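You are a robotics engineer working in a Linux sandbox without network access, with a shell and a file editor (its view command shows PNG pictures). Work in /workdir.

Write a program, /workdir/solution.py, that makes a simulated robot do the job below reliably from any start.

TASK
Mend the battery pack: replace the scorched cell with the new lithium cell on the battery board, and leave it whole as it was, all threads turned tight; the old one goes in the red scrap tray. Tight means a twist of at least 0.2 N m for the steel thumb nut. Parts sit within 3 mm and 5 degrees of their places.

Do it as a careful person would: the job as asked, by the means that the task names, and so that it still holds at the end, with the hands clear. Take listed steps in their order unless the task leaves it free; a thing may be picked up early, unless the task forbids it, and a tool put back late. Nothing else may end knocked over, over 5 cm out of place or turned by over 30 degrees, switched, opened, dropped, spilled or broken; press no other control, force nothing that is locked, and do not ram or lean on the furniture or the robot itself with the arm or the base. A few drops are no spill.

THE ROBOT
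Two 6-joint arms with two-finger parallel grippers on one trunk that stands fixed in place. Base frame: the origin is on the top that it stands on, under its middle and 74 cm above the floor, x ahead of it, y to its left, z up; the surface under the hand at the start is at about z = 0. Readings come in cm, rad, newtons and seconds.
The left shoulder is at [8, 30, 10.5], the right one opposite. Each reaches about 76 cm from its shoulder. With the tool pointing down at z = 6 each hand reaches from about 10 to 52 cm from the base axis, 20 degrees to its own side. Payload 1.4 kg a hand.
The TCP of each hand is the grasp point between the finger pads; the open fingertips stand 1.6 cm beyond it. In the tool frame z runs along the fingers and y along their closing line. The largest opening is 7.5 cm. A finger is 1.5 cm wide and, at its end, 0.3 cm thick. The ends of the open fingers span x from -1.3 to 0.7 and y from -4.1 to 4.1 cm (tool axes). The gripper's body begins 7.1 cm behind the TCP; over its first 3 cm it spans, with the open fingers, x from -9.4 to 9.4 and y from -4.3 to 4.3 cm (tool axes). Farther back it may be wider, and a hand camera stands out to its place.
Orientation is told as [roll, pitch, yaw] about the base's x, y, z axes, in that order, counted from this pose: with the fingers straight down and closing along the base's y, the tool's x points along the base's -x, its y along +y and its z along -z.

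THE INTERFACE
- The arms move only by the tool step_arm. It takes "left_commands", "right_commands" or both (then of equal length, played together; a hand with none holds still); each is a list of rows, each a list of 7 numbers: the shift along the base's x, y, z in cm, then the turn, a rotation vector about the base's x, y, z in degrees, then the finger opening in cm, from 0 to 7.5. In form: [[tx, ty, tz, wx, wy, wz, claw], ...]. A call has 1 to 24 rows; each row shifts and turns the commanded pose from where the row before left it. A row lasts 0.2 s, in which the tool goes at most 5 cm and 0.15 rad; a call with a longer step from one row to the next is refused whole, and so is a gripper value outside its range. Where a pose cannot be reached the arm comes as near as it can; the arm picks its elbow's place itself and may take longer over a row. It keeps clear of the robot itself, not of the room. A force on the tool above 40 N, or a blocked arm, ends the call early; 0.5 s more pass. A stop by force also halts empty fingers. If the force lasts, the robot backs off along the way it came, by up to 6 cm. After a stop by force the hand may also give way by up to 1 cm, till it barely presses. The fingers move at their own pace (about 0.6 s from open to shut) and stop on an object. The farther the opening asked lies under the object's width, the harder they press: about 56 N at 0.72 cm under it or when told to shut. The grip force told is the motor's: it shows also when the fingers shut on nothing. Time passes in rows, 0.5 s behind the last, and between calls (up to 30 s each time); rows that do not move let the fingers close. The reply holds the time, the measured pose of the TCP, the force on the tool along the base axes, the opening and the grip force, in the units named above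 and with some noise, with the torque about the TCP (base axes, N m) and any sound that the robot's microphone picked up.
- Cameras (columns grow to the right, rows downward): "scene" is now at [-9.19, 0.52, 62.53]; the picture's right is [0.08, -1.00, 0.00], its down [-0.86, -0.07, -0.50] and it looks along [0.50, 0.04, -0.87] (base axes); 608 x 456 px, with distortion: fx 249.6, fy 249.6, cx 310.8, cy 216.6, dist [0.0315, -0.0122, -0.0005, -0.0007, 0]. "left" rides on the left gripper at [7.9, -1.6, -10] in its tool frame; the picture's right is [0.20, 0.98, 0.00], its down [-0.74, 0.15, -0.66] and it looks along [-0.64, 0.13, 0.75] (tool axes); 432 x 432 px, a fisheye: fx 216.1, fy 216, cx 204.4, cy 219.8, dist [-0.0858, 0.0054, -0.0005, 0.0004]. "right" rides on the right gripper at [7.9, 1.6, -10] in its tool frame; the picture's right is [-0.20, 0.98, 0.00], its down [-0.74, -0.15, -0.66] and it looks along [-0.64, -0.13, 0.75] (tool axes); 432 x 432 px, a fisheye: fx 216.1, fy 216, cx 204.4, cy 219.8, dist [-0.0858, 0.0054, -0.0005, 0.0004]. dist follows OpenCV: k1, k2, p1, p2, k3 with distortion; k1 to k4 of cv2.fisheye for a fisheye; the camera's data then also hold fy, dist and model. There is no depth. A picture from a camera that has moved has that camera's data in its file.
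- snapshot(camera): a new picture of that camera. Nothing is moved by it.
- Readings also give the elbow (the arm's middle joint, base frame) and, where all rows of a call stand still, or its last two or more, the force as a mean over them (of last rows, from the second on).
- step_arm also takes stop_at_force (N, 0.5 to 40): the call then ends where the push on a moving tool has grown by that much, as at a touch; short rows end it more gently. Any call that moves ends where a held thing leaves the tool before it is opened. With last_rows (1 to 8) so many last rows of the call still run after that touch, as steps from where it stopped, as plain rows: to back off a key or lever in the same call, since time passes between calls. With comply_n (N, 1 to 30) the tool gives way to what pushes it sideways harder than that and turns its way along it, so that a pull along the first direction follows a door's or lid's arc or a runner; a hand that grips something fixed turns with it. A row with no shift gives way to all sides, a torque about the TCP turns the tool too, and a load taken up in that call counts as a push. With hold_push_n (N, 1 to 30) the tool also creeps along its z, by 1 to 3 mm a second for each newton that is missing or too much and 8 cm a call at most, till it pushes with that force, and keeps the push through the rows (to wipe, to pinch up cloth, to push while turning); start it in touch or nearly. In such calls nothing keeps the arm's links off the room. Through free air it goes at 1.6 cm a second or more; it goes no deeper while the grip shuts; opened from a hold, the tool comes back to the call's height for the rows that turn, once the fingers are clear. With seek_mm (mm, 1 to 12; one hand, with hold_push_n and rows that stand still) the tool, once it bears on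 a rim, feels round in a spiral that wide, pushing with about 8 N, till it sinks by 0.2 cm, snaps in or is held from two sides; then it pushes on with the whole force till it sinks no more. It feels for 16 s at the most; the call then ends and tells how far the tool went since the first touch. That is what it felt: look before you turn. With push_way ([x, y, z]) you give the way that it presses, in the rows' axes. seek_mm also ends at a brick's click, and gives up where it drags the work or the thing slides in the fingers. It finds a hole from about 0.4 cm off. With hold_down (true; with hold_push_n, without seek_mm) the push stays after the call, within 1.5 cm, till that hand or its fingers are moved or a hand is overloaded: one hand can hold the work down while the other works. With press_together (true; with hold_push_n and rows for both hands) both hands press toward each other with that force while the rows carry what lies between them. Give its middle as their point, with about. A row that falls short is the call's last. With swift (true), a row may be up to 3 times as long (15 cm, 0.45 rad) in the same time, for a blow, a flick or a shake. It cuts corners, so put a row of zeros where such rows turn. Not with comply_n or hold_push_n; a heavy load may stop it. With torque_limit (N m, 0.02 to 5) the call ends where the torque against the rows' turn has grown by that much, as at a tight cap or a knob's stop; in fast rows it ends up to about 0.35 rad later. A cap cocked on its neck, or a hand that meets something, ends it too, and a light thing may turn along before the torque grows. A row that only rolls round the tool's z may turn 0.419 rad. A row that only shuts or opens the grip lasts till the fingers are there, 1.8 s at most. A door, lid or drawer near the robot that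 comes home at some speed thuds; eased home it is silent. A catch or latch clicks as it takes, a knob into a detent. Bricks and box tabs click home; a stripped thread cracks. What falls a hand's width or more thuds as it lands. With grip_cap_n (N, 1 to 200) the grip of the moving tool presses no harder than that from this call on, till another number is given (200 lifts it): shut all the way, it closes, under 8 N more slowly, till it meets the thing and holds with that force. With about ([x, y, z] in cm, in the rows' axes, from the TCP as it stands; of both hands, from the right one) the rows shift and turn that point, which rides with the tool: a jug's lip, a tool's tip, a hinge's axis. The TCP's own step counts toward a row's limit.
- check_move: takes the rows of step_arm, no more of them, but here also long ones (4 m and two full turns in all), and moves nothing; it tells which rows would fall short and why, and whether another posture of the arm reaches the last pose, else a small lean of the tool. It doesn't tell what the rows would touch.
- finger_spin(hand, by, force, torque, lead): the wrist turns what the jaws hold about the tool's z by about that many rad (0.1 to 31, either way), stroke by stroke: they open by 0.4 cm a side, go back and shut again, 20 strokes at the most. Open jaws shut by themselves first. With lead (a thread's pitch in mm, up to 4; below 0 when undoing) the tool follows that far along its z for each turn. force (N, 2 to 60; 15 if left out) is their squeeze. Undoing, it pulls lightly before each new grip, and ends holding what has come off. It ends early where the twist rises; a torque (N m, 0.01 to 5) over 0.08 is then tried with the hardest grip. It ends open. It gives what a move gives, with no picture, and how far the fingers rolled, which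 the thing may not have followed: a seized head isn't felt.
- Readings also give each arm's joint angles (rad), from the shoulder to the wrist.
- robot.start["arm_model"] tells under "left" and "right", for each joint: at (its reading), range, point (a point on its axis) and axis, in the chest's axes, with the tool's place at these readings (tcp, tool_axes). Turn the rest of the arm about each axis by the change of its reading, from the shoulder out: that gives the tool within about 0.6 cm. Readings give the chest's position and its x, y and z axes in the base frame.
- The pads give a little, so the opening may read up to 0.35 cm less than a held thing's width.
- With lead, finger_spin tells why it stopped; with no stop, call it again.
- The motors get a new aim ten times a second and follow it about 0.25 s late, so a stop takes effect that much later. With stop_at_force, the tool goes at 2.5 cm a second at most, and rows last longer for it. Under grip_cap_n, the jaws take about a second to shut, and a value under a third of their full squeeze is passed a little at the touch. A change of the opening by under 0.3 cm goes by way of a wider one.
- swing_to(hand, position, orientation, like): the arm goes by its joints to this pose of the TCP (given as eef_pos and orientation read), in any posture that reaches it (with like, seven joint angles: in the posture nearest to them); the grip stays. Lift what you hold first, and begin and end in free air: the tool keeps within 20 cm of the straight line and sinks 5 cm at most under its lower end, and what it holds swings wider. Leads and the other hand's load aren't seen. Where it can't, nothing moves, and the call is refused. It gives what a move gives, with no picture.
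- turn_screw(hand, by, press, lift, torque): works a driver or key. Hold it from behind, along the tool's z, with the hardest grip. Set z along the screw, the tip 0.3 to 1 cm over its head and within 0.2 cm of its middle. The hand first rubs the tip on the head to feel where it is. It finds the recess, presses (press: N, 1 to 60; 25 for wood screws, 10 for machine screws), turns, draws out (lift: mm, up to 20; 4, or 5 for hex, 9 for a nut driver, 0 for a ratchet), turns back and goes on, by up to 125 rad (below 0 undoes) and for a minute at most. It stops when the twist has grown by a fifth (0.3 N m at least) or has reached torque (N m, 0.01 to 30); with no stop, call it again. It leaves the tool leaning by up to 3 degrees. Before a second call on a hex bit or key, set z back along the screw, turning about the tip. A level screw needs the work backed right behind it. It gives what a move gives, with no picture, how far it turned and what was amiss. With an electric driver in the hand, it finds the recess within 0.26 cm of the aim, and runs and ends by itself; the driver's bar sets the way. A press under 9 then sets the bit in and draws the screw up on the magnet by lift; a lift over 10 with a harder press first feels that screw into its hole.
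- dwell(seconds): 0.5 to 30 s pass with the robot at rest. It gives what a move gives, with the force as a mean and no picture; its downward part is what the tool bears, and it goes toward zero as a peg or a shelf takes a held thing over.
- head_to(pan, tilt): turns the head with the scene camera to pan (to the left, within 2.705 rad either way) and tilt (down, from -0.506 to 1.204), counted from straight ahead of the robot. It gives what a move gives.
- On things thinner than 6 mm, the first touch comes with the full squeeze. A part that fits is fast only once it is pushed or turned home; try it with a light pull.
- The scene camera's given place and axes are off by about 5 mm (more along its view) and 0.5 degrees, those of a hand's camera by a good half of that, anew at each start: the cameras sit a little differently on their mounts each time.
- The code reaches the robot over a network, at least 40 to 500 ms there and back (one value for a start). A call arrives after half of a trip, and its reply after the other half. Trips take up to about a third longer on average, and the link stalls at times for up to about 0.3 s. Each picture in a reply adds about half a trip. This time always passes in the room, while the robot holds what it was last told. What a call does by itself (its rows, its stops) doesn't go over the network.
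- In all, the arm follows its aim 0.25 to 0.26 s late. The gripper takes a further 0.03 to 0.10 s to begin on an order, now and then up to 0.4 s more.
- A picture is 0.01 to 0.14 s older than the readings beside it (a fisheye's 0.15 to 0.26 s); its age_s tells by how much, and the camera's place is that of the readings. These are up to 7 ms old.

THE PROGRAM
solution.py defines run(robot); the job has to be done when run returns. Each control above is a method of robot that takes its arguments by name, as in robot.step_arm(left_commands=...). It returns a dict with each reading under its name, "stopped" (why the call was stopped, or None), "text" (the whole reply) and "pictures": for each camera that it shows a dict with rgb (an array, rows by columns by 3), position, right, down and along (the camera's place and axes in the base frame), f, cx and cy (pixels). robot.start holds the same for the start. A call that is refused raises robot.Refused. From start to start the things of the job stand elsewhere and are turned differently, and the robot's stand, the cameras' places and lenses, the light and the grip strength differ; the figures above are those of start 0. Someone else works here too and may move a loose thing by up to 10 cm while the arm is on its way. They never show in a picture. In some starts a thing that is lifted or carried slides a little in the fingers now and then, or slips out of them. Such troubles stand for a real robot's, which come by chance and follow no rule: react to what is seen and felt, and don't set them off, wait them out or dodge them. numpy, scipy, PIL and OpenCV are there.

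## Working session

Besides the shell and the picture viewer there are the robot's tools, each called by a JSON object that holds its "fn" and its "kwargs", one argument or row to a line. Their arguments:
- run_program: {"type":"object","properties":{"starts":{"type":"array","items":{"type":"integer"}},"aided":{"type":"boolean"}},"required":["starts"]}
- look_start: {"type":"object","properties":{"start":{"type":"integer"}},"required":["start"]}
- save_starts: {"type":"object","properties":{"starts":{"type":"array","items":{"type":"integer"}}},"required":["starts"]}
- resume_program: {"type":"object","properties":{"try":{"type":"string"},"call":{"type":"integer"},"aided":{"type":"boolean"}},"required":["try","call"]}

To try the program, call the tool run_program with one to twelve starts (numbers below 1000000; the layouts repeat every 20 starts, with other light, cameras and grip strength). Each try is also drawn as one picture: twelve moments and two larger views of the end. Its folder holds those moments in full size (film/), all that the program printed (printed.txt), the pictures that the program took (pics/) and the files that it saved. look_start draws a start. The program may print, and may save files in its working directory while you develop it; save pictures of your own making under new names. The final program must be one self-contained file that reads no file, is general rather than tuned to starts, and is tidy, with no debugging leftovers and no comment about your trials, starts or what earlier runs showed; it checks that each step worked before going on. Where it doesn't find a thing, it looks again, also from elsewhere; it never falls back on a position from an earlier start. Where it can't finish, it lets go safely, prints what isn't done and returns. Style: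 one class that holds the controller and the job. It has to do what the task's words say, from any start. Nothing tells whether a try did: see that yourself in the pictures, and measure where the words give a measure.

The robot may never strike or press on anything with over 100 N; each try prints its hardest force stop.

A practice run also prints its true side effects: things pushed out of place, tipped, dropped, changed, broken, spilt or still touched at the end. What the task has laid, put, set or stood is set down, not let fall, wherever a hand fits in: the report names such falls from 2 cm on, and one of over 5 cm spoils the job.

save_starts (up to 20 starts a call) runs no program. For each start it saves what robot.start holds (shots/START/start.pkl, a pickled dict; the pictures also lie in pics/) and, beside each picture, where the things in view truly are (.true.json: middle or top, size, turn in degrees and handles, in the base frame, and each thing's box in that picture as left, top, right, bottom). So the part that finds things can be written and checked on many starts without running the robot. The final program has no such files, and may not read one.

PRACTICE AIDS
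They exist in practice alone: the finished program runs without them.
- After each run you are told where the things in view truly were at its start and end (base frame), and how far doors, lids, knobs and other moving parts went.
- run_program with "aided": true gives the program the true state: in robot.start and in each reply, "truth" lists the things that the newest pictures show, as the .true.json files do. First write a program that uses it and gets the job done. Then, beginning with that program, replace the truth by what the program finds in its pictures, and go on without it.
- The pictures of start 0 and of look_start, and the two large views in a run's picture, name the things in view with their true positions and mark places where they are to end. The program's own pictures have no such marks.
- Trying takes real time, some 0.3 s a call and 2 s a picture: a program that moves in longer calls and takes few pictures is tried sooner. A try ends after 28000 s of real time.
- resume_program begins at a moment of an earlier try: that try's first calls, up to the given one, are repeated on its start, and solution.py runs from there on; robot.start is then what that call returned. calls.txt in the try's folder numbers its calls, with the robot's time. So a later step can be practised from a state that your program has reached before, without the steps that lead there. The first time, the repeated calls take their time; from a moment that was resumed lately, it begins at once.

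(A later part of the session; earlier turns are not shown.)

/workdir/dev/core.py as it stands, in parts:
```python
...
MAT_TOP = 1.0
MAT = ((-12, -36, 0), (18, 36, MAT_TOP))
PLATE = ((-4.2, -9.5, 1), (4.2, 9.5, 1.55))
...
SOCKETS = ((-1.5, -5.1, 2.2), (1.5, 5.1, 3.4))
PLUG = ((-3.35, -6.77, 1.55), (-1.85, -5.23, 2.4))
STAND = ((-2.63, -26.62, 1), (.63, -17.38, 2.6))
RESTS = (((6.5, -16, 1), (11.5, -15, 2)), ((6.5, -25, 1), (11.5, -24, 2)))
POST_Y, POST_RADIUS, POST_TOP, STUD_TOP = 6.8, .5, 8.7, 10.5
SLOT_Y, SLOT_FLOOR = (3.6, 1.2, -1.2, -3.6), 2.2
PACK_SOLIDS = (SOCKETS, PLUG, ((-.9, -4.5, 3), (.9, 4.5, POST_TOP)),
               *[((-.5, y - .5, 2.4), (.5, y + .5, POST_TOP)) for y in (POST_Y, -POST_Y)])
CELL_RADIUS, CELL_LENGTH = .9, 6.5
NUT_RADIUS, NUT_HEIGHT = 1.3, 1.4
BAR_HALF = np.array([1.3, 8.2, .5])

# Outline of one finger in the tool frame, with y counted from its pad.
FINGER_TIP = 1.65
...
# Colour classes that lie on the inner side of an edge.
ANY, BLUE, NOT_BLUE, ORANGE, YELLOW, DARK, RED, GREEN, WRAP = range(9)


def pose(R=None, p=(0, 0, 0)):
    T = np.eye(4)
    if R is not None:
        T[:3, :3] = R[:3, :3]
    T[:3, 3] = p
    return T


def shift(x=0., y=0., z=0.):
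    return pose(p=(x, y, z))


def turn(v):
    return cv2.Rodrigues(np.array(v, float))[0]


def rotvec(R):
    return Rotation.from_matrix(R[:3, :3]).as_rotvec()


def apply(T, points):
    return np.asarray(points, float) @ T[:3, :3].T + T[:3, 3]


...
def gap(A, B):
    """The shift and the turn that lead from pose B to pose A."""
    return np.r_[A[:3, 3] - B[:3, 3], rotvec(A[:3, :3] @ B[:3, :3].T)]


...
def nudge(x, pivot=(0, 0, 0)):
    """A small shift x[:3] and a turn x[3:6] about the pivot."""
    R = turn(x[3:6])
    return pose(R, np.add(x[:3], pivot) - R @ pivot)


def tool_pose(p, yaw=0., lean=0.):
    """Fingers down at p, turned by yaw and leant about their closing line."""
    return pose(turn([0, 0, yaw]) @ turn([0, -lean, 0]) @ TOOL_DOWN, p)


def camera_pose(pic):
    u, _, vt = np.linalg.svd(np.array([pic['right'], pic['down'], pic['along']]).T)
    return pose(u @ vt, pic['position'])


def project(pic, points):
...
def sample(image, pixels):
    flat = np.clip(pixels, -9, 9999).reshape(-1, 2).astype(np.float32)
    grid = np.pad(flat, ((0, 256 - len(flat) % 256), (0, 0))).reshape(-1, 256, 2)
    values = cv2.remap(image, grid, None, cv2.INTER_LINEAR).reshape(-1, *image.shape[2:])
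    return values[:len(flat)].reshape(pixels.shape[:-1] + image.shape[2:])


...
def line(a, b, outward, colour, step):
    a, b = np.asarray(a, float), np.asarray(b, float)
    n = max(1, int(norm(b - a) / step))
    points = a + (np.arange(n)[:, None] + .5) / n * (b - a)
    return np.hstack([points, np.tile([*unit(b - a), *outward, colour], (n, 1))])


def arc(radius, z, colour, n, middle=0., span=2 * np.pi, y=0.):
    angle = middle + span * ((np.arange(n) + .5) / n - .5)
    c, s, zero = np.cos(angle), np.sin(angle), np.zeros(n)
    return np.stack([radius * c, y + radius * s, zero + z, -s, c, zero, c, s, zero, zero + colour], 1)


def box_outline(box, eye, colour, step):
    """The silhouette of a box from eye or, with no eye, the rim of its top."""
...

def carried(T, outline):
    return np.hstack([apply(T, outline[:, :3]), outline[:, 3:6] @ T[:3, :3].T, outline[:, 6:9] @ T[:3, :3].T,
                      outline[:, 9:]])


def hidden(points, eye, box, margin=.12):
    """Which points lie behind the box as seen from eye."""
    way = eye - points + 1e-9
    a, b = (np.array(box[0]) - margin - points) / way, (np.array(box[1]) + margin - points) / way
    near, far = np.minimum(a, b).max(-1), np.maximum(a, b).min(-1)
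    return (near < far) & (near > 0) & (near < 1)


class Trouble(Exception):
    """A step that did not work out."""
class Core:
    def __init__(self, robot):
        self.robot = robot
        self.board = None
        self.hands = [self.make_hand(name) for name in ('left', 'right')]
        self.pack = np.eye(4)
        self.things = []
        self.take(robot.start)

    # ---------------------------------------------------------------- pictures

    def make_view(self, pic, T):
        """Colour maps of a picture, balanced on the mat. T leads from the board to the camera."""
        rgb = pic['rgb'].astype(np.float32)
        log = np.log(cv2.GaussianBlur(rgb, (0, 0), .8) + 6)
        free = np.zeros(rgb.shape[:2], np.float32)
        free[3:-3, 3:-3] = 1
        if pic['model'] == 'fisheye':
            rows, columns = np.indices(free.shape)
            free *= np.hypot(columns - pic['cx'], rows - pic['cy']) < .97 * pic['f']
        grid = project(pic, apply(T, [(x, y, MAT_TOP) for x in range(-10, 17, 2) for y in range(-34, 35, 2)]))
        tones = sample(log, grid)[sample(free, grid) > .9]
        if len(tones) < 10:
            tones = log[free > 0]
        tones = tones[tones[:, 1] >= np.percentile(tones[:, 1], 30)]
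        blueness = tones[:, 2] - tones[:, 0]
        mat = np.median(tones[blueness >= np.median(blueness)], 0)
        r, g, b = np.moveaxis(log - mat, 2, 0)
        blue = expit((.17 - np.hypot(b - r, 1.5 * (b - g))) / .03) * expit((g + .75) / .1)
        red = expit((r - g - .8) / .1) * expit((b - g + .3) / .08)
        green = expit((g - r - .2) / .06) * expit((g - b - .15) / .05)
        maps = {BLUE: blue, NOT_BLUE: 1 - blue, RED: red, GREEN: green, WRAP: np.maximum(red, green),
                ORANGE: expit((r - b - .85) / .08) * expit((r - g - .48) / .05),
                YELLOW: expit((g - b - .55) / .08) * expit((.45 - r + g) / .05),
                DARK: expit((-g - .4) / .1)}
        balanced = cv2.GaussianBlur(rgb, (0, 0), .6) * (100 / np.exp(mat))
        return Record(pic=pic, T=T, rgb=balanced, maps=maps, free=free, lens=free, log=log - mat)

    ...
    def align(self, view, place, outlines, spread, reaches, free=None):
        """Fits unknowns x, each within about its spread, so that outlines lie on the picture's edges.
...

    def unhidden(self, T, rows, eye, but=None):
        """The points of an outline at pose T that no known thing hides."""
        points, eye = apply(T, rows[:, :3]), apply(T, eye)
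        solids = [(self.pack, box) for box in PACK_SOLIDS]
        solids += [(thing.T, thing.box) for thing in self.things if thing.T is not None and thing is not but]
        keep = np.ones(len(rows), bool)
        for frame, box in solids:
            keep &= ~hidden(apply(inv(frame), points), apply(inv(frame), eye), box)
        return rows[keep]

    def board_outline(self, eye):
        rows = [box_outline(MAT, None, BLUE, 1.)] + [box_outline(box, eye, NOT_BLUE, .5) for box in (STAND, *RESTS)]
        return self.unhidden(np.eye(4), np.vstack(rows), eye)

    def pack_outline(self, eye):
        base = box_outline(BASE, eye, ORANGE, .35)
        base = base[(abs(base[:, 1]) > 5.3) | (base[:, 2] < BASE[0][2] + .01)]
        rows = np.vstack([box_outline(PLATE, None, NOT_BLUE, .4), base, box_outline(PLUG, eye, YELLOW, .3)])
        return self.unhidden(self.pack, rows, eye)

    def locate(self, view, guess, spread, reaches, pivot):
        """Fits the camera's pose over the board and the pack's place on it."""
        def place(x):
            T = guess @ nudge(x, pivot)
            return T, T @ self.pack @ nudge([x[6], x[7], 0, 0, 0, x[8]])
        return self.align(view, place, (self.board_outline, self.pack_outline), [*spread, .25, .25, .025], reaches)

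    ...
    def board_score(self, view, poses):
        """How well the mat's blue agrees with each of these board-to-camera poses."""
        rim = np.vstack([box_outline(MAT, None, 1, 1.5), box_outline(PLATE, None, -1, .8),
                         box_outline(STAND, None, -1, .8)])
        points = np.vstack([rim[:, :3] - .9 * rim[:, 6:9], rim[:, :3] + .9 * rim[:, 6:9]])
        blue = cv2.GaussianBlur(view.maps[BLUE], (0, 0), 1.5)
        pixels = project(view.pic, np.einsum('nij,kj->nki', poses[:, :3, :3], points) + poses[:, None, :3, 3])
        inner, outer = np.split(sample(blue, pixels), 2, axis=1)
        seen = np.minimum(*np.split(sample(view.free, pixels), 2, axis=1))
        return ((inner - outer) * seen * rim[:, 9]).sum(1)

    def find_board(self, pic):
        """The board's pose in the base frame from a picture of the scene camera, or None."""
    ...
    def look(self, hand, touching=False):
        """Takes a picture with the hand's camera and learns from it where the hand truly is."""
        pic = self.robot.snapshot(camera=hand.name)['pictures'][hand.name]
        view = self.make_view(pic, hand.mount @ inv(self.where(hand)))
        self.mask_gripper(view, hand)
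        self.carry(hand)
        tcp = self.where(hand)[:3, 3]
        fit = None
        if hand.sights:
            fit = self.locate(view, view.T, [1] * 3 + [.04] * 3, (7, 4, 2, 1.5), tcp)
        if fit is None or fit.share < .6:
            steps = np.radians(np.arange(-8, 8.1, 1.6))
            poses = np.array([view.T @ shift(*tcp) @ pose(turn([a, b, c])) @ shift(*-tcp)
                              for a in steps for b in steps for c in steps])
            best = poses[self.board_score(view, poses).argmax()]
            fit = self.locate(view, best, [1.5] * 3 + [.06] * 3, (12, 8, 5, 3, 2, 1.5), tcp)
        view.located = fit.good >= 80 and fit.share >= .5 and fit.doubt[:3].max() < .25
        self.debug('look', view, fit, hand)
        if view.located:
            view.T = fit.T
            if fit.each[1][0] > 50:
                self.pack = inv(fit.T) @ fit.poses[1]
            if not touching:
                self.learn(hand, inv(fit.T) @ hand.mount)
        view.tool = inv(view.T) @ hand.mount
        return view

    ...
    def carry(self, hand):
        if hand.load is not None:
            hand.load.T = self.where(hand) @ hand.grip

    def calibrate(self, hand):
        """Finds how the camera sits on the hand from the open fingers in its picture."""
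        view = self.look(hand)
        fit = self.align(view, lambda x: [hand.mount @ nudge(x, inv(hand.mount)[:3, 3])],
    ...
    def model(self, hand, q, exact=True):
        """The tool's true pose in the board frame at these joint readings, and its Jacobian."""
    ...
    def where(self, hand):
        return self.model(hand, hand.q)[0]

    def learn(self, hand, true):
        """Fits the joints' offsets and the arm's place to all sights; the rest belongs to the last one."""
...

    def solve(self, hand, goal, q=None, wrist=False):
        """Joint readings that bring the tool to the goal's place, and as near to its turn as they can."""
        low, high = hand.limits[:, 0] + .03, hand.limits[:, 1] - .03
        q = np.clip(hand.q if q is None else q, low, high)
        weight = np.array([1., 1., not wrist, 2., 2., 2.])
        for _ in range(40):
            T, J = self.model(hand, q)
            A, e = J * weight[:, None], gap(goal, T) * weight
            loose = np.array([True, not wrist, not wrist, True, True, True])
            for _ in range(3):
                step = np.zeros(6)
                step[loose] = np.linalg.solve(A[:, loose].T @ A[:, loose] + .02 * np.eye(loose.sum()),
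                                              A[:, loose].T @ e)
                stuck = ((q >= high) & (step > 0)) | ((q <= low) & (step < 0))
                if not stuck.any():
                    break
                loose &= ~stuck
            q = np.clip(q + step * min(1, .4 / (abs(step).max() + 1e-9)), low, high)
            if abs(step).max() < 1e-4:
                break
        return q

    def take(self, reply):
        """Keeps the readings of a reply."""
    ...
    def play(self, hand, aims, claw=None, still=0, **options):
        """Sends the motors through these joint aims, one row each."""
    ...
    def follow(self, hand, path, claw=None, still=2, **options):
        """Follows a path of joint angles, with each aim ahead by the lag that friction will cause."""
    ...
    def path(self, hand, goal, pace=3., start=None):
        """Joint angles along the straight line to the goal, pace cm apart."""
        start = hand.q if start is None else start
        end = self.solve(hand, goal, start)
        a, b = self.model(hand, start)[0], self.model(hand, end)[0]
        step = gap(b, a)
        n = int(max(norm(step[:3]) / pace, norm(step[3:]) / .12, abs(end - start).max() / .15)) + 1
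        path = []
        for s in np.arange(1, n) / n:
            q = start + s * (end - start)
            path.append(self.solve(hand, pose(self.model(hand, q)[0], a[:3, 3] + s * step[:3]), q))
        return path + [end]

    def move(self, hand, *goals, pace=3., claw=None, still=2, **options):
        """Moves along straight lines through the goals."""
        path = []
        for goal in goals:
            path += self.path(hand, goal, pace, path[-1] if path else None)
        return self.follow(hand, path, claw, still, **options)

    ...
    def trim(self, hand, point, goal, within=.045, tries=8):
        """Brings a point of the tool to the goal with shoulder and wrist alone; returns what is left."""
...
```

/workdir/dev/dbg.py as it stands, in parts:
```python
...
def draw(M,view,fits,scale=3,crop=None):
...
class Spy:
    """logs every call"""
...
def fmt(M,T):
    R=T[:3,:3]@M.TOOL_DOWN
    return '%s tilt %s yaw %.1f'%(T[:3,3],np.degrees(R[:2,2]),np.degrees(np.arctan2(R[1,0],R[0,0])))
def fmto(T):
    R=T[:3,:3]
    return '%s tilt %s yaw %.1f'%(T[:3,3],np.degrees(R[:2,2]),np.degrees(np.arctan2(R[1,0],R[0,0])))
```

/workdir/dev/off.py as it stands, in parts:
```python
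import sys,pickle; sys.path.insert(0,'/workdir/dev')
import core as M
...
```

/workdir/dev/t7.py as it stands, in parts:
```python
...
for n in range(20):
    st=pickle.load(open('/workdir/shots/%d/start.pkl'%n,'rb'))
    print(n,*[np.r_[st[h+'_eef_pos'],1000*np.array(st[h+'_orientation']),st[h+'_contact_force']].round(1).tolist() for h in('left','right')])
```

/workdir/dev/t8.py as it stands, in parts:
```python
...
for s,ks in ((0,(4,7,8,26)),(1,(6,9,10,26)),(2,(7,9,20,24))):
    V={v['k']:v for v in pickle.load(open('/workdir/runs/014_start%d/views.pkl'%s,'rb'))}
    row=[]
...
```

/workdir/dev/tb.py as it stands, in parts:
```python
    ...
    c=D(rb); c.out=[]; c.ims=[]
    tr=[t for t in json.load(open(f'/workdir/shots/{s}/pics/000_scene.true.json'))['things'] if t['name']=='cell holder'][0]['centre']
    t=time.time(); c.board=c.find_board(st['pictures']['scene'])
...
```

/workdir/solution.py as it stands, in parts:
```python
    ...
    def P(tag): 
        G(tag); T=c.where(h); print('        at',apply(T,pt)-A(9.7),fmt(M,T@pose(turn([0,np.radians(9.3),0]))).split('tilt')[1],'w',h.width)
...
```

View /workdir/v/a.png

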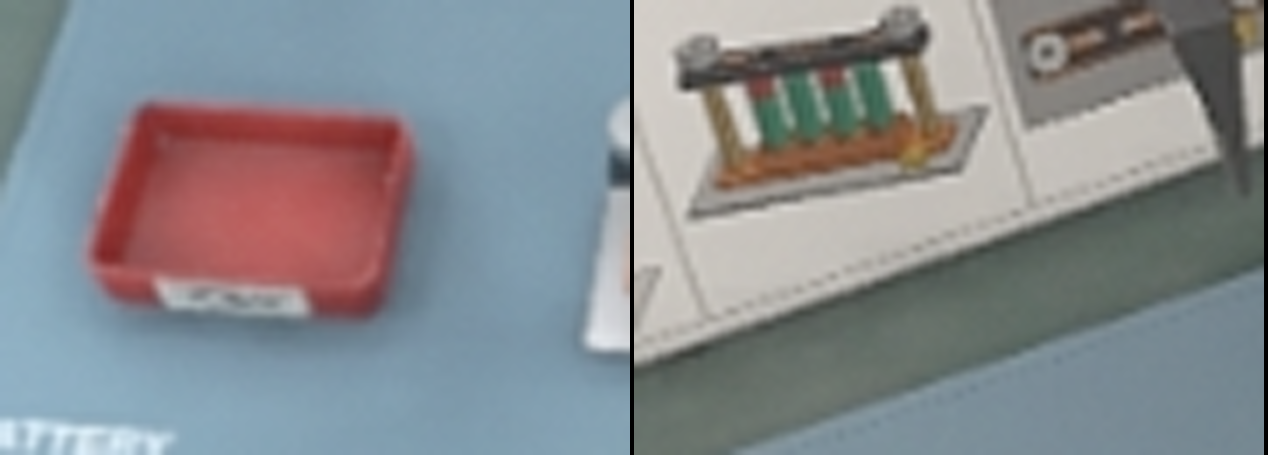

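```bash
cd /workdir && python3 - <<'E'
s=open('dev/core.py').read()
s=s.replace('''CELL_RADIUS, CELL_LENGTH = .9, 6.5
NUT_RADIUS, NUT_HEIGHT = 1.3, 1.4
BAR_HALF = np.array([1.3, 8.2, .5])
''','''BAR_TOP, THREAD_TURNS, THREAD_PITCH = 9.7, 6, .1
TRAY_FLOOR = 1.4
CLEAR = 12.5    # what moves across the board stays above this height
''')
s=s.replace('''PACK_SOLIDS = (SOCKETS, PLUG, ((-.9, -4.5, 3), (.9, 4.5, POST_TOP)),
               *[((-.5, y - .5, 2.4), (.5, y + .5, POST_TOP)) for y in (POST_Y, -POST_Y)])
''','''POSTS = [((-.5, y - .5, 2.4), (.5, y + .5, POST_TOP)) for y in (POST_Y, -POST_Y)]
STUDS = [((-.3, y - .3, POST_TOP), (.3, y + .3, STUD_TOP)) for y in (POST_Y, -POST_Y)]
''')
s=s.replace("POST_Y, POST_RADIUS, POST_TOP, STUD_TOP = 6.8, .5, 8.7, 10.5","POST_Y, POST_TOP, STUD_TOP = 6.8, 8.7, 10.5")
s=s.replace('''ANY, BLUE, NOT_BLUE, ORANGE, YELLOW, DARK, RED, GREEN, WRAP = range(9)
''','''ANY, BLUE, NOT_BLUE, ORANGE, YELLOW, DARK, RED, GREEN, WRAP = range(9)

# Kinds of things: half sizes, colour class and roundness about z. A cell's z points to its plus end.
NUT = Record(half=np.array([1.3, 1.3, .7]), colour=ANY, round=True)
CELL = Record(half=np.array([.9, .9, 3.25]), colour=WRAP, round=True)
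BAR = Record(half=np.array([1.3, 8.2, .5]), colour=DARK, round=False)
TRAY = Record(half=np.array([4.5, 6., 1.4]), colour=RED, round=False)
''')
s=s.replace('''def tool_pose(p,''','''def spin(yaw):
    return pose(turn([0, 0, yaw]))


def lattice(*axes):
    return np.stack(np.meshgrid(*axes, indexing='ij'), -1).reshape(-1, len(axes)).astype(float)


def tool_pose(p,''')
s=s.replace('''def carried(T, outline):''','''def cylinder_outline(radius, half, eye, colour):
    """The silhouette of a cylinder about z from eye."""
    facing = np.arctan2(eye[1], eye[0])
    side = np.arccos(min(1, radius / (norm(eye[:2]) + 1e-9)))
    rows = []
    for z in (half, -half):
        if eye[2] / z > 1:
            rows.append(arc(radius, z, colour, 16, facing + np.pi, 2 * (np.pi - side) - .2))
        elif side > .2:
            rows.append(arc(radius, z, colour, 14, facing, 2 * side - .3))
            rows[-1][:, 8] = np.sign(z)
    for angle in (facing - side, facing + side) if side > .2 else ():
        way = np.array([np.cos(angle), np.sin(angle), 0])
        rows.append(line(radius * way - [0, 0, half - .1], radius * way + [0, 0, half - .1], way, colour, .25))
    return np.vstack(rows)


def outline_of(kind, eye):
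    if not kind.round:
        return box_outline((-kind.half, kind.half), eye, kind.colour, .3)
    radius, _, half = kind.half
    rows = cylinder_outline(radius, half, eye, kind.colour)
    if kind is NUT and abs(eye[2]) > 2:
        rows = np.vstack([rows, arc(.3, np.copysign(half, eye[2]), ANY, 12)])
    return rows


def marks_of(kind):
    """Groups of points on and around a thing, each with the colour class that it should show."""
    x, y, z = kind.half
    if kind is CELL:
        ring = arc(2.1, 0, ANY, 8)[:, :3]
        return [(lattice([0], [0], [-2.6, -1.6, -.6, .4]), GREEN), (lattice([0], [0], [2.4, 3]), RED),
                (np.vstack([ring - [0, 0, 2], ring + [0, 0, 2]]), NOT_WRAP)]
    if kind is NUT:
        return [(arc(.7, z, ANY, 8)[:, :3], NOT_BLUE), (arc(2.4, 0, ANY, 12)[:, :3], BLUE)]
    around = box_outline((-kind.half - [1, 1, 0], kind.half + [1, 1, -z]), None, ANY, 2.5)[:, :3]
    if kind is BAR:
        return [(lattice([-.85, .85], np.linspace(-7.6, 7.6, 7), [z]), DARK), (around, BLUE)]
    return [(box_outline((.8 * -kind.half, .8 * kind.half), None, ANY, 2.5)[:, :3], RED), (around, NOT_WRAP)]


def carried(T, outline):''')
s=s.replace("GREEN, WRAP = range(9)","GREEN, WRAP, NOT_WRAP = range(10)")
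s=s.replace("""WRAP: np.maximum(red, green),
""","""
                WRAP: np.maximum(red, green), NOT_WRAP: 1 - np.maximum(red, green),
""").replace("GREEN: green, \n","GREEN: green,\n")
old=s[s.index("    def unhidden("):s.index("    def board_outline(")]
s=s.replace(old,'''    def solids(self, *but):
        """The pose and the box of everything known on the mat."""
        solids = [(np.eye(4), box) for box in (STAND, *RESTS)]
        solids += [(self.pack, box) for box in (PLATE, SOCKETS, PLUG, *POSTS, *STUDS)]
        return solids + [(thing.T, (-thing.kind.half, thing.kind.half)) for thing in self.things
                         if thing.T is not None and all(thing is not other for other in but)]

    def in_sight(self, points, eye, *but):
        """Which points no known thing hides from eye."""
        keep = np.ones(points.shape[:-1], bool)
        for frame, box in self.solids(*but):
            keep &= ~hidden(apply(inv(frame), points), apply(inv(frame), eye), box)
        return keep

    def unhidden(self, T, rows, eye, *but):
        return rows[self.in_sight(apply(T, rows[:, :3]), apply(T, eye), *but)]

    def thing_outline(self, thing, T, eye):
        return self.unhidden(T, outline_of(thing.kind, eye), eye, thing)

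''')
s=s.replace('''        return self.unhidden(self.pack, rows, eye)
''','''        seated = [carried(thing.seat, self.thing_outline(thing, thing.T, apply(inv(thing.seat), eye)))
                  for thing in self.things if thing.seat is not None]
        return np.vstack([self.unhidden(self.pack, rows, eye), *seated])
''')
s=s.replace('''            if not touching:
                self.learn(hand, inv(fit.T) @ hand.mount)
''','''            if not touching:
                self.learn(hand, inv(fit.T) @ hand.mount)
            self.carry(hand)
''')
s=s.replace('''            hand.load.T = self.where(hand) @ hand.grip
''','''            hand.load.T = self.where(hand) @ hand.grip
        for thing in self.things:
            if thing.seat is not None:
                thing.T = self.pack @ thing.seat
''')
s=s.replace('''        q = np.clip(hand.q if q is None else q, low, high)
''','''        if q is None:
            bearing, q = self.bearing(hand, goal[:3, 3]), hand.home.copy()
            q[0] = bearing + rotvec(self.board)[2]
            q[5] = (bearing - np.arctan2(-goal[0, 1], goal[1, 1]) + np.pi) % (2 * np.pi) - np.pi
        q = np.clip(q, low, high)
''')
s=s.replace("        end = self.solve(hand, goal, start)\n","        end = self.solve(hand, goal)\n")
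s=s.replace('''    def solve(self,''','''    def offset(self, hand, p):
        """The level way from the arm's upright axis to p."""
        return (p - apply(inv(self.board), hand.points[0]))[:2]

    def bearing(self, hand, p):
        return np.arctan2(*self.offset(hand, p)[::-1])

    def reaches(self, hand, goal):
        q = self.solve(hand, goal)
        off = gap(goal, self.model(hand, q)[0])
        return norm(off[:3]) < .1 and norm(off[3:]) < .02 and abs(hand.limits.T - q).min() > .06

    def solve(self,''')
open('dev/core.py','w').write(s)
E
cat > dev/job.py <<'E'
from core import *

SPIN_LEAN = np.radians(9.3)    # at this lean the wrist stands over the fingertips
TIP = np.array([-.2, 0, FINGER_TIP])
STROKE = 3.4


def hull(width):
    """Points on the gripper in the tool frame."""
    fingers = [lattice(np.linspace(back, .7, 3), [-width / 2 - thick, -width / 2, width / 2, width / 2 + thick], [z])
               for z, back, thick in ((FINGER_TIP, -1, .35), (0, -2.2, .6), (-1.5, -3.1, .9), (-3.4, -4.4, 1.7),
                                      (-5.4, -5.5, 2.7))]
    return np.vstack([*fingers, lattice(np.linspace(-9.4, 10.4, 11), np.linspace(-4.3, 4.3, 5), [-7.1])])


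def corners(kind, step=99.):
    return lattice(*[np.linspace(-h, h, 2 + int(2 * h / step)) for h in kind.half])


def height(kind, T):
    """Half the height of a thing at pose T."""
    return abs(T[2, :3]) @ kind.half if not kind.round else np.hypot(*T[2, :2]) * kind.half[0] + abs(T[2, 2]) * kind.half[2]


class Job(Core):
    def add(self, name, kind, seat=None):
        thing = Record(name=name, kind=kind, seat=seat, T=None if seat is None else self.pack @ seat)
        self.things.append(thing)
        return thing

    # ---------------------------------------------------------------- finding things

    def room(self, points, *but):
        """For each point the distance to the nearest thing, taken as a column on the mat."""
        room = np.full(points.shape[:-1], 99.)
        for frame, box in self.solids(*but):
            top = apply(frame, lattice(*zip(*box)))[:, 2].max()
            local = apply(inv(frame), np.concatenate([points[..., :2], np.zeros_like(room)[..., None] + (
                top + frame[2, 3]) / 2], -1))
            level = abs(frame[2, :3]) < .7
            beside = norm(np.maximum(0, np.maximum(box[0] - local, local - box[1])) * level, axis=-1)
            room = np.minimum(room, np.hypot(beside, np.maximum(0, points[..., 2] - top)))
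        return room

    def rests(self, kind):
        """The ways in which a thing can rest on the mat."""
        if kind.round:
            poses = [np.eye(4)]
        else:
            poses = [spin(yaw) for yaw in np.arange(0, np.pi, .13 if kind is BAR else .26)]
        return [shift(z=MAT_TOP + height(kind, T)) @ T for T in poses]

    def likeness(self, view, thing, poses):
        """How much the picture looks like the thing at each pose, from 0 to 1."""
        eye, score = inv(view.T)[:3, 3], np.ones(len(poses))
        for points, colour in marks_of(thing.kind):
            points = np.einsum('nij,kj->nki', poses[:, :3, :3], points) + poses[:, None, :3, 3]
            pixels = project(view.pic, apply(view.T, points))
            value, seen = sample(view.maps[colour], pixels), sample(view.free, pixels)
            hopeful = score * (value * seen).mean(1) > .15
            seen[hopeful] *= self.in_sight(points[hopeful], eye, thing)
            score *= hopeful * (value * seen).sum(1) / np.maximum(seen.sum(1), .7 * seen.shape[1])
        return score

    def fit_thing(self, view, thing, T, spread, reaches):
        """Fits a thing's pose, starting from T; the spread counts along the board's axes."""
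        fit = self.align(view, lambda x: [view.T @ nudge(x, T[:3, 3]) @ T],
                         [lambda eye: self.thing_outline(thing, T, eye)], spread, reaches)
        fit.T = inv(view.T) @ fit.T
        return fit

    def find(self, view, thing):
        """Looks for a loose thing on the mat and keeps its pose."""
        step = 1. if thing.kind is TRAY else .5
        places = lattice(np.arange(MAT[0][0], MAT[1][0], step), np.arange(MAT[0][1], MAT[1][1], step), [0])
        places = places[sample(view.free, project(view.pic, apply(view.T, places + [0, 0, 2]))) > 0]
        places = places[self.room(places, thing) > .5]
        poses = np.array([shift(*place) for place in places]).reshape(-1, 4, 4)
        best, T = .4, None
        for rest in self.rests(thing.kind) if len(poses) else ():
            score = self.likeness(view, thing, poses @ rest)
            if score.max() > best:
                best, T = score.max(), poses[score.argmax()] @ rest
        if T is None:
            self.debug('nothing', view, None, thing)
            return False
        size = view.pic['f'] / norm(apply(view.T, T[:3, 3]))
        fit = self.fit_thing(view, thing, T, [.5, .5, 0, 0, 0, .15], (np.ceil(.6 * size), np.ceil(.3 * size), 1.5))
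        fit.score = best
        self.debug('find', view, fit, thing)
        if fit.share < .45 or fit.good < 10:
            return False
        thing.T = fit.T
        return True

    def scene_view(self):
        pic = self.robot.snapshot(camera='scene')['pictures']['scene']
        view = self.make_view(pic, inv(camera_pose(pic)) @ self.board)
        fit = self.locate(view, view.T, [1, 1, 1, .015, .015, .02], (5, 3, 2, 1.5), (0, 0, 0))
        view.T = fit.T
        return view

    def seek(self, thing):
        """Looks for a thing from the head and then with each free hand."""
        if self.find(self.scene_view(), thing):
            return
        for hand in self.hands:
            for x, y in ((-2, 22), (-2, 8), (8, 22), (-7, 30), (7, 10), (-7, 0)) if hand.load is None else ():
                p = np.array([x, y * hand.side, 17.])
                self.travel(hand, tool_pose(p, self.bearing(hand, p), .3), claw=7.5)
                if self.find(self.look(hand), thing):
                    return
        raise Trouble(f'the {thing.name} is not to be seen')

    def check_hold(self, hand, view):
        """Makes sure that the hand still holds its load and measures where it lies in the fingers."""
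        thing = hand.load
        if hand.width < 2 * thing.kind.half[0] - .5:
            hand.load, thing.T = None, None
            raise Trouble(f'the {thing.name} slipped out of the fingers')
        T = view.tool @ hand.grip
        outline = [lambda eye: self.thing_outline(thing, T, eye)]
        for spread, reaches in (([.03, .03, .03, .005, .005, .005], (2, 1.5)),
                                ([.4, .05, .4, .015, .15, .015], (9, 6, 4, 2, 1.5))):
            fit = self.align(view, lambda x: [hand.mount @ nudge(x, TIP - [0, 0, .5]) @ hand.grip], outline, spread, reaches)
            self.debug('hold', view, fit, thing, hand)
            if fit.share > .6:
                hand.grip = inv(hand.mount) @ fit.T
                self.carry(hand)
                return True
        return False

    # ---------------------------------------------------------------- moving things

    def raised(self, hand, T):
        points = hull(hand.claw)
        if hand.load is not None:
            points = np.vstack([points, apply(hand.grip, corners(hand.load.kind))])
        return shift(z=max(0, CLEAR - apply(T, points)[:, 2].min())) @ T

    def travel(self, hand, goal, claw=None):
        """Goes to the goal at a height that clears everything, with the other hand out of the way."""
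        for other in self.hands:
            if other is not hand:
                self.go_home(other)
        self.move(hand, self.raised(hand, self.where(hand)), pace=2., still=0)
        self.move(hand, self.raised(hand, goal), goal, claw=claw)
        hand.away = True

    def go_home(self, hand):
        if hand.away:
            home = self.raised(hand, self.model(hand, hand.home)[0])
            self.move(hand, self.raised(hand, self.where(hand)), home, still=0)
            hand.away = False

    def nearest(self, *points):
        return min(self.hands, key=lambda hand: max(norm(self.offset(hand, p)) for p in points))

    def choose(self, hand, thing, poses, width):
        """Of these poses of the tool, the one in reach that leaves most room around the gripper."""
        def cost(T):
            roll = np.arctan2(-T[0, 1], T[1, 1]) - self.bearing(hand, T[:3, 3])
            return -min(2.5, self.room(apply(T, hull(width)), thing).min()) - .4 * np.cos(roll)
        for T in sorted(poses, key=cost):
            if cost(T) < 0 and self.reaches(hand, T) and self.reaches(hand, shift(z=3) @ T):
                return T
        return None

    def variants(self, kind, T):
        """The poses that look like T."""
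        return [shift(*T[:3, 3]) @ spin(yaw) @ pose(T) for yaw in np.arange(-np.pi, np.pi, np.pi / (12 if kind.round else 1))]

    def grasp_at(self, kind, T, yaw, lean):
        depth = 1.7 if kind is CELL else 2 * height(kind, T) - .35
        return tool_pose(T[:3, 3] + [0, 0, height(kind, T) - depth], yaw, lean) @ shift(*-TIP)

    def yaws(self, thing):
        if thing.kind.round and thing.seat is None:
            return np.arange(-np.pi, np.pi, np.pi / 12)
        along = thing.T[:3, 1] if thing.seat is None else self.pack[:3, 1]
        return np.arctan2(along[1], along[0]) + np.array([0, np.pi])

    def pick(self, hand, thing, lean):
        """Grips a thing from above and lifts it."""
        kind, width = thing.kind, 2 * thing.kind.half[0]
        claw = width + 2.4
        for _ in range(5):
            if thing.T is None:
                self.seek(thing)
            grasp = self.choose(hand, thing, [self.grasp_at(kind, thing.T, yaw, lean) for yaw in self.yaws(thing)], claw)
            if grasp is None:
                raise Trouble(f'the {thing.name} is out of reach')
            planned, yaw = thing.T, np.arctan2(-grasp[0, 1], grasp[1, 1])
            over = shift(z=2.6 if kind is CELL else 2.2)
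            for go, stage in ((self.travel, self.raised(hand, over @ grasp)), (self.move, None)):
                go(hand, over @ grasp if stage is None else stage, claw=claw)
                view = self.look(hand)
                if thing.seat is None and not self.find(view, thing):
                    thing.T = None
                if thing.T is None or norm(gap(thing.T, planned)[:3]) > 1.5:
                    break
                yaw = max(self.yaws(thing), key=lambda other: np.cos(other - yaw))
                grasp = self.grasp_at(kind, thing.T, yaw, lean)
            else:
                self.move(hand, grasp, pace=.7, still=3)
                self.trim(hand, TIP, apply(grasp, TIP), .08, 3)
                if self.shut(hand, width, 40):
                    return self.lift(hand, thing)
                self.play(hand, [], claw, still=1)
        raise Trouble(f'the {thing.name} could not be gripped')

    def shut(self, hand, width, force):
        self.play(hand, [], 0., still=2, grip_cap_n=force)
        return abs(hand.width - width) < .35

    def lift(self, hand, thing):
        """Notes how the thing lies in the fingers and raises it straight up."""
        view = self.look(hand, touching=True)
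        if thing.seat is None:
            middle = view.tool @ shift(*apply(inv(view.tool), thing.T[:3, 3]) * [1, 0, 1])
            fit = self.fit_thing(view, thing, pose(thing.T, [*middle[:2, 3], thing.T[2, 3]]), [.3, .3, 0, 0, 0, .05], (6, 3, 2, 1.5))
            self.debug('gripped', view, fit, thing)
            if fit.share > .5:
                thing.T = fit.T
        hand.load, hand.grip, thing.seat = thing, inv(view.tool) @ thing.T, None
        self.move(hand, shift(z=2.5) @ self.where(hand), pace=.5, still=0)
        self.move(hand, self.raised(hand, self.where(hand)), pace=1.5)
        self.check_hold(hand, self.look(hand))

    def free_spot(self, hand, thing):
        """A pose of the held thing on a free part of the mat that the hand reaches well."""
        kind = thing.kind
        places = lattice(np.arange(MAT[0][0] + 3, MAT[1][0] - 2, 1.5), np.arange(MAT[0][1] + 3, MAT[1][1] - 2, 1.5),
                         [MAT_TOP + kind.half[2]])
        options = []
        for yaw in (0,) if kind.round else np.arange(0, np.pi, np.pi / 4):
            points = places[:, None] + apply(spin(yaw), corners(kind, 2.))
            inside = ((points[..., :2] > np.add(MAT[0][:2], 1.5)) & (points[..., :2] < np.add(MAT[1][:2], -1.5))).all((1, 2))
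            room = self.room(points, thing).min(1)
            for place, free in zip(places[inside & (room > 2)], room[inside & (room > 2)]):
                stretch = max(0, abs(norm(self.offset(hand, place)) - 28) - 5)
                options.append((.4 * stretch + .1 * norm(place[:2]) - min(free, 4.5), yaw, place))
        for _, yaw, place in sorted(options, key=lambda option: option[0])[:60]:
            poses = [T @ inv(hand.grip) for T in self.variants(kind, shift(*place) @ spin(yaw))]
            tool = self.choose(hand, thing, poses, 2 * kind.half[0] + 2.4)
            if tool is not None and self.room(apply(tool, hull(5.)), thing).min() > 1.5:
                return tool @ hand.grip
        raise Trouble(f'there is no free place for the {thing.name}')

    def set_down(self, hand, T):
        """Sets the load down at pose T, lets go and rises."""
        self.travel(hand, shift(z=2) @ T @ inv(hand.grip))
        self.check_hold(hand, self.look(hand))
        self.move(hand, shift(z=-.35) @ T @ inv(hand.grip), pace=.5, still=3)
        self.let_go(hand, T)

    def let_go(self, hand, T):
        thing, hand.load = hand.load, None
        self.play(hand, [], 2 * thing.kind.half[0] + 2, still=1)
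        thing.T = T
        self.move(hand, shift(z=3.5) @ self.where(hand), pace=1.)

    def park(self, hand):
        thing = hand.load
        self.set_down(hand, self.free_spot(hand, thing))
        if not self.find(self.look(hand), thing):
            thing.T = None

    def scrap(self, hand):
        """Stands the held cell in the middle of the tray."""
        for _ in range(4):
            planned = self.tray.T
            T = shift(*planned[:2, 3], TRAY_FLOOR + CELL.half[2])
            tool = self.choose(hand, self.tray, [V @ inv(hand.grip) for V in self.variants(CELL, T)], 4.)
            if tool is None:
                raise Trouble('the tray is out of reach')
            self.travel(hand, self.raised(hand, tool))
            view = self.look(hand)
            self.check_hold(hand, view)
            if not self.find(view, self.tray):
                self.seek(self.tray)
            if norm(gap(self.tray.T, planned)[:3]) < 1.:
                return self.set_down(hand, tool @ hand.grip)
        raise Trouble('the tray does not stay in one place')

    # ---------------------------------------------------------------- the nuts

    def spin_pose(self, p, yaw, pivot=TIP):
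        return tool_pose(p, yaw, SPIN_LEAN) @ shift(*-pivot)

    def spin_range(self, hand, p):
        """The yaws between which the wrist can turn the fingers about p."""
        bearing, ends = self.bearing(hand, p), []
        for way in (-1, 1):
            for half in np.arange(STROKE / 2, .5, -.1):
                if self.reaches(hand, self.spin_pose(p, bearing + way * half)):
                    break
            ends.append(bearing + way * half)
        return ends

    def yaw(self, hand, near):
        T = self.where(hand)
        return near + (np.arctan2(-T[0, 1], T[1, 1]) - near + np.pi) % (2 * np.pi) - np.pi

    def sweep(self, hand, p, start, end, pivot=TIP, drift=(0, 0, 0), **options):
        """Turns the fingers about the upright through p, with shoulder and elbow at rest."""
        path, q, z = [], hand.q, apply(self.where(hand), pivot)[2]
        n = int(np.ceil(abs(end - start) / .1448 + .5))
        for s in (np.arange(n) + .5) / (n - .5):
            goal = self.spin_pose([*p[:2], z] + s * np.array(drift), start + s * (end - start), pivot)
            q = self.solve(hand, goal, q, wrist=True)
            path.append(q)
        return self.follow(hand, path, still=0, **options)

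    def tips_on(self, nut):
        return nut.T[:3, 3] - [0, 0, .2]

    def surround(self, hand, nut, yaw):
        """Brings the open fingers to both sides of a nut on its stud."""
        for _ in range(4):
            self.look(hand)
            goal = self.spin_pose(self.tips_on(nut), yaw)
            off = self.tips_on(nut) - apply(self.where(hand), TIP)
            tilt = norm(gap(goal, self.where(hand))[3:5])
            self.debug('surround', off, tilt)
            if norm(off[:2]) < .7 and abs(off[2]) < .25 and tilt < .03:
                self.trim(hand, TIP, self.tips_on(nut) - [0, 0, off[2]], .07, 3)
                return
            if off[2] > -1.:
                self.move(hand, shift(z=1.8) @ self.where(hand), pace=1., still=0)
            if norm(off[:2]) > .4:
                self.move(hand, shift(z=1.8) @ goal)
            self.move(hand, goal, pace=.6, still=3)
        raise Trouble(f'the fingers do not settle around the {nut.name}')

    def stroke(self, hand, nut, start, end, **options):
        """Turns the gripped nut, eases the pack back toward its place and counts the turns."""
        tool, p = self.where(hand), nut.T[:3, 3]
        pivot = apply(inv(tool), [*p[:2], apply(tool, TIP)[2]]) * [1, 0, 1]
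        drift = np.clip(.5 * (apply(self.pack_place, nut.seat[:3, 3]) - p), -.25, .25)
        before = self.yaw(hand, start)
        done = self.sweep(hand, apply(tool, pivot), before, end, pivot, drift, **options)
        nut.turns += (self.yaw(hand, (start + end) / 2) - before) / (2 * np.pi)
        nut.seat[2, 3] = BAR_TOP + NUT.half[2] + THREAD_PITCH * np.clip(nut.turns, 0, THREAD_TURNS)
        self.carry(hand)
        self.debug('stroke', hand, nut, pivot, drift)
        return done

    def undo(self, hand, nut, turns=6.15):
        """Unscrews a nut and ends with it gripped."""
        low, high = self.spin_range(hand, self.tips_on(nut))
        self.travel(hand, shift(z=2) @ self.spin_pose(self.tips_on(nut), low), claw=4.4)
        for _ in range(25):
            self.surround(hand, nut, low)
            if not self.shut(hand, 2 * NUT.half[0], 200 if nut.turns < .3 else 25):
                self.play(hand, [], 4.4, still=1)
                continue
            end = min(high, low + (turns - nut.turns) * 2 * np.pi + .1)
            self.stroke(hand, nut, low, end)
            if nut.turns > turns - .05:
                return
            self.play(hand, [], 4.4, still=1)
            self.sweep(hand, self.tips_on(nut), end, low)
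        raise Trouble(f'the {nut.name} does not come off')

    def prepare(self):
        self.board = self.find_board(self.robot.start['pictures']['scene'])
        self.pack_place = self.pack
        self.bar = self.add('contact bar', BAR, shift(z=BAR_TOP - BAR.half[2]))
        self.nuts = [self.add(f'{side} nut', NUT, shift(0, y, BAR_TOP + NUT.half[2]))
                     for side, y in (('right', -POST_Y), ('left', POST_Y))]
        for nut in self.nuts:
            nut.turns = 0.
        self.cells = [self.add('cell', CELL, shift(0, y, SLOT_FLOOR + CELL.half[2])) for y in SLOT_Y]
        self.new, self.tray = self.add('new cell', CELL), self.add('tray', TRAY)
        for hand, side in zip(self.hands, (1, -1)):
            hand.side, hand.away = side, False

    def warm_up(self):
        for hand in self.hands:
            for x, y in ((-2, 14), (-4, 18), (0, 10)):
                p = np.array([x, y * hand.side, 16.])
                self.travel(hand, tool_pose(p, self.bearing(hand, p) / 2, .2), claw=7.5)
                if self.calibrate(hand):
                    break
            else:
                raise Trouble(f'the {hand.name} camera does not make out the board')
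        self.pack_place = self.pack
E
cat > dev/dev.py <<'E'
import sys; sys.path.insert(0,'/workdir/dev')
from dbg import *
import copy
def wrap(M,Base):
    class D(Base):
        quiet=True; pics=True; aid=True
        def __init__(s,robot):
            s.k=0; s.views=[]
            super().__init__(Spy(robot))
            t=[t for t in robot.start.get('truth') or [] if t['name']=='cell holder']
            s.H=np.r_[t[0]['centre'][:2],0] if t else None
        def truth_of(s,thing,T):
            key={'new cell':'lithium cell','cell':'cell','old cell':'scorched','tray':'red scrap','contact bar':'contact bar'}.get(thing.name,'nut')
            ts=[t for t in s.robot.truth or [] if key in t['name']]
            if not ts or s.H is None: return ''
            t=min(ts,key=lambda t:M.norm(np.array(t['centre'])-s.H-T[:3,3]))
            return 'ERR %s true yaw %s tilt %s'%(T[:3,3]-(np.array(t['centre'])-s.H),(t['yaw']+180)%180-90,t['tilt'])
        def debug(s,k,*a):
            if k=='trim':
                hand,off,want=a
                if not s.quiet: print('     trim',off,'want',np.round(1000*want),'slack',np.round(1000*hand.slack))
                return
            if k=='stroke':
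                hand,nut,pivot,drift=a; print('  stroke turns %.2f'%nut.turns,'pivot',pivot,'drift',drift[:2],'F',hand.force,'M',hand.moment,'g',hand.squeeze,'t',s.robot.last['clock']); return
            if not hasattr(a[0],'pic'): print('  ',k,*[np.round(x,3) if not isinstance(x,str) else x for x in a]); return
            view,fit=a[:2]
            s.k+=1
            if k=='look':
                hand=a[2]; P=M.inv(fit.T)@fit.poses[1]
                print(' look',s.k,hand.name[0],fit.good,round(fit.share,2),'' if view.located else 'LOST','d',fit.doubt[:3].max().round(2),'off',fit.x[:3],np.degrees(fit.x[3:6]).round(1),'pack',P[:2,3],np.degrees(M.rotvec(P)[2]).round(1),'TCP',fmt(M,M.inv(fit.T)@hand.mount),'w',hand.width,'#',s.robot.n)
                s.views.append(dict(k=s.k,pic=view.pic,T=fit.T if view.located else view.T,pack=P,hand=hand.name,mount=hand.mount,width=hand.width,q=hand.q,truth=s.robot.truth,n=s.robot.n,grip=hand.grip,load=getattr(hand.load,'name',None),things=[(t.name,t.T,None if t.seat is None else t.seat.copy()) for t in s.things],H=s.H))
            elif k=='nothing': print('  NOTHING',s.k,a[2].name)
            elif k in('find','gripped'): print('  ',k,s.k,a[2].name,fit.good,round(fit.share,2),'score',round(getattr(fit,'score',0),2),fmto(fit.T),s.truth_of(a[2],fit.T))
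            elif k=='hold':
                T=M.inv(view.T)@fit.T; print('  ',k,s.k,a[2].name,fit.good,round(fit.share,2),'x',fit.x[:3],np.degrees(fit.x[3:]).round(1),fmto(T),s.truth_of(a[2],T))
            else: print(' ',k,s.k,fit.good,round(fit.share,2),fit.x[:3],np.degrees(fit.x[3:]),'doubt',fit.doubt[:3])
            if s.pics: cv2.imwrite('d%03d_%s.jpg'%(s.k,k.replace(' ','_')),draw(M,view,[fit] if fit else [],2),[cv2.IMWRITE_JPEG_QUALITY,90])
        def tr(s,*names):
            for t in s.robot.truth or []:
                if any(n in t['name'] for n in names): print('      truth',t['name'],np.array(t['centre'])-s.H,t['yaw'],t['tilt'])
        def save(s):
            pickle.dump(s.views,open('views.pkl','wb')); print('real time',round(time.time()-s.robot.t0))
        def dump(s,name):
            d={k:v for k,v in s.__dict__.items() if k not in('robot','views')}
            d['kinds']=(M.NUT,M.CELL,M.BAR,M.TRAY)
            pickle.dump(d,open('state_%s.pkl'%name,'wb')); print('STATE',name,'at call',s.robot.n)
        @classmethod
        def load(cls,robot,path):
            s=cls.__new__(cls); s.__dict__.update(pickle.load(open(path,'rb'))); s.robot=Spy(robot); s.views=[]; s.take(robot.start)
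            for t in s.things: t.kind=[n for o,n in zip(s.kinds,(M.NUT,M.CELL,M.BAR,M.TRAY)) if o is t.kind][0]
            return s
    return D
E
cat > dev/t9.py <<'E'
import sys,pickle,json,glob,time,os; sys.path.insert(0,'/workdir/dev')
import job as M
from job import *
from dev import *
os.makedirs('/workdir/v/t',exist_ok=True); os.chdir('/workdir/v/t')
for n in range(20):
    st=pickle.load(open('/workdir/shots/%d/start.pkl'%n,'rb'))
    st['truth']=json.load(open(glob.glob('/workdir/shots/%d/pics/*scene.true.json'%n)[0]))
    r=Record(start=st,Refused=Exception,snapshot=lambda camera: dict(pictures=st['pictures'],text='',stopped=None))
    c=wrap(M,Job)(r); c.k=10*n; print(n,end=''); c.prepare(); v=c.scene_view()
    t=time.time(); c.find(v,c.tray); c.find(v,c.new)
print(time.time()-t)
E
python3 dev/t9.py 2>&1 | grep -v board | cut -c1-170
```

```text
Traceback (most recent call last):
  File "/workdir/dev/t9.py", line 10, in <module>
    c=wrap(M,Job)(r); c.k=10*n; print(n,end=''); c.prepare(); v=c.scene_view()
  File "/workdir/dev/dev.py", line 10, in __init__
    t=[t for t in robot.start.get('truth') or [] if t['name']=='cell holder']
                                                    ~^^^^^^^^
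TypeError: string indices must be integers, not 'str'
```

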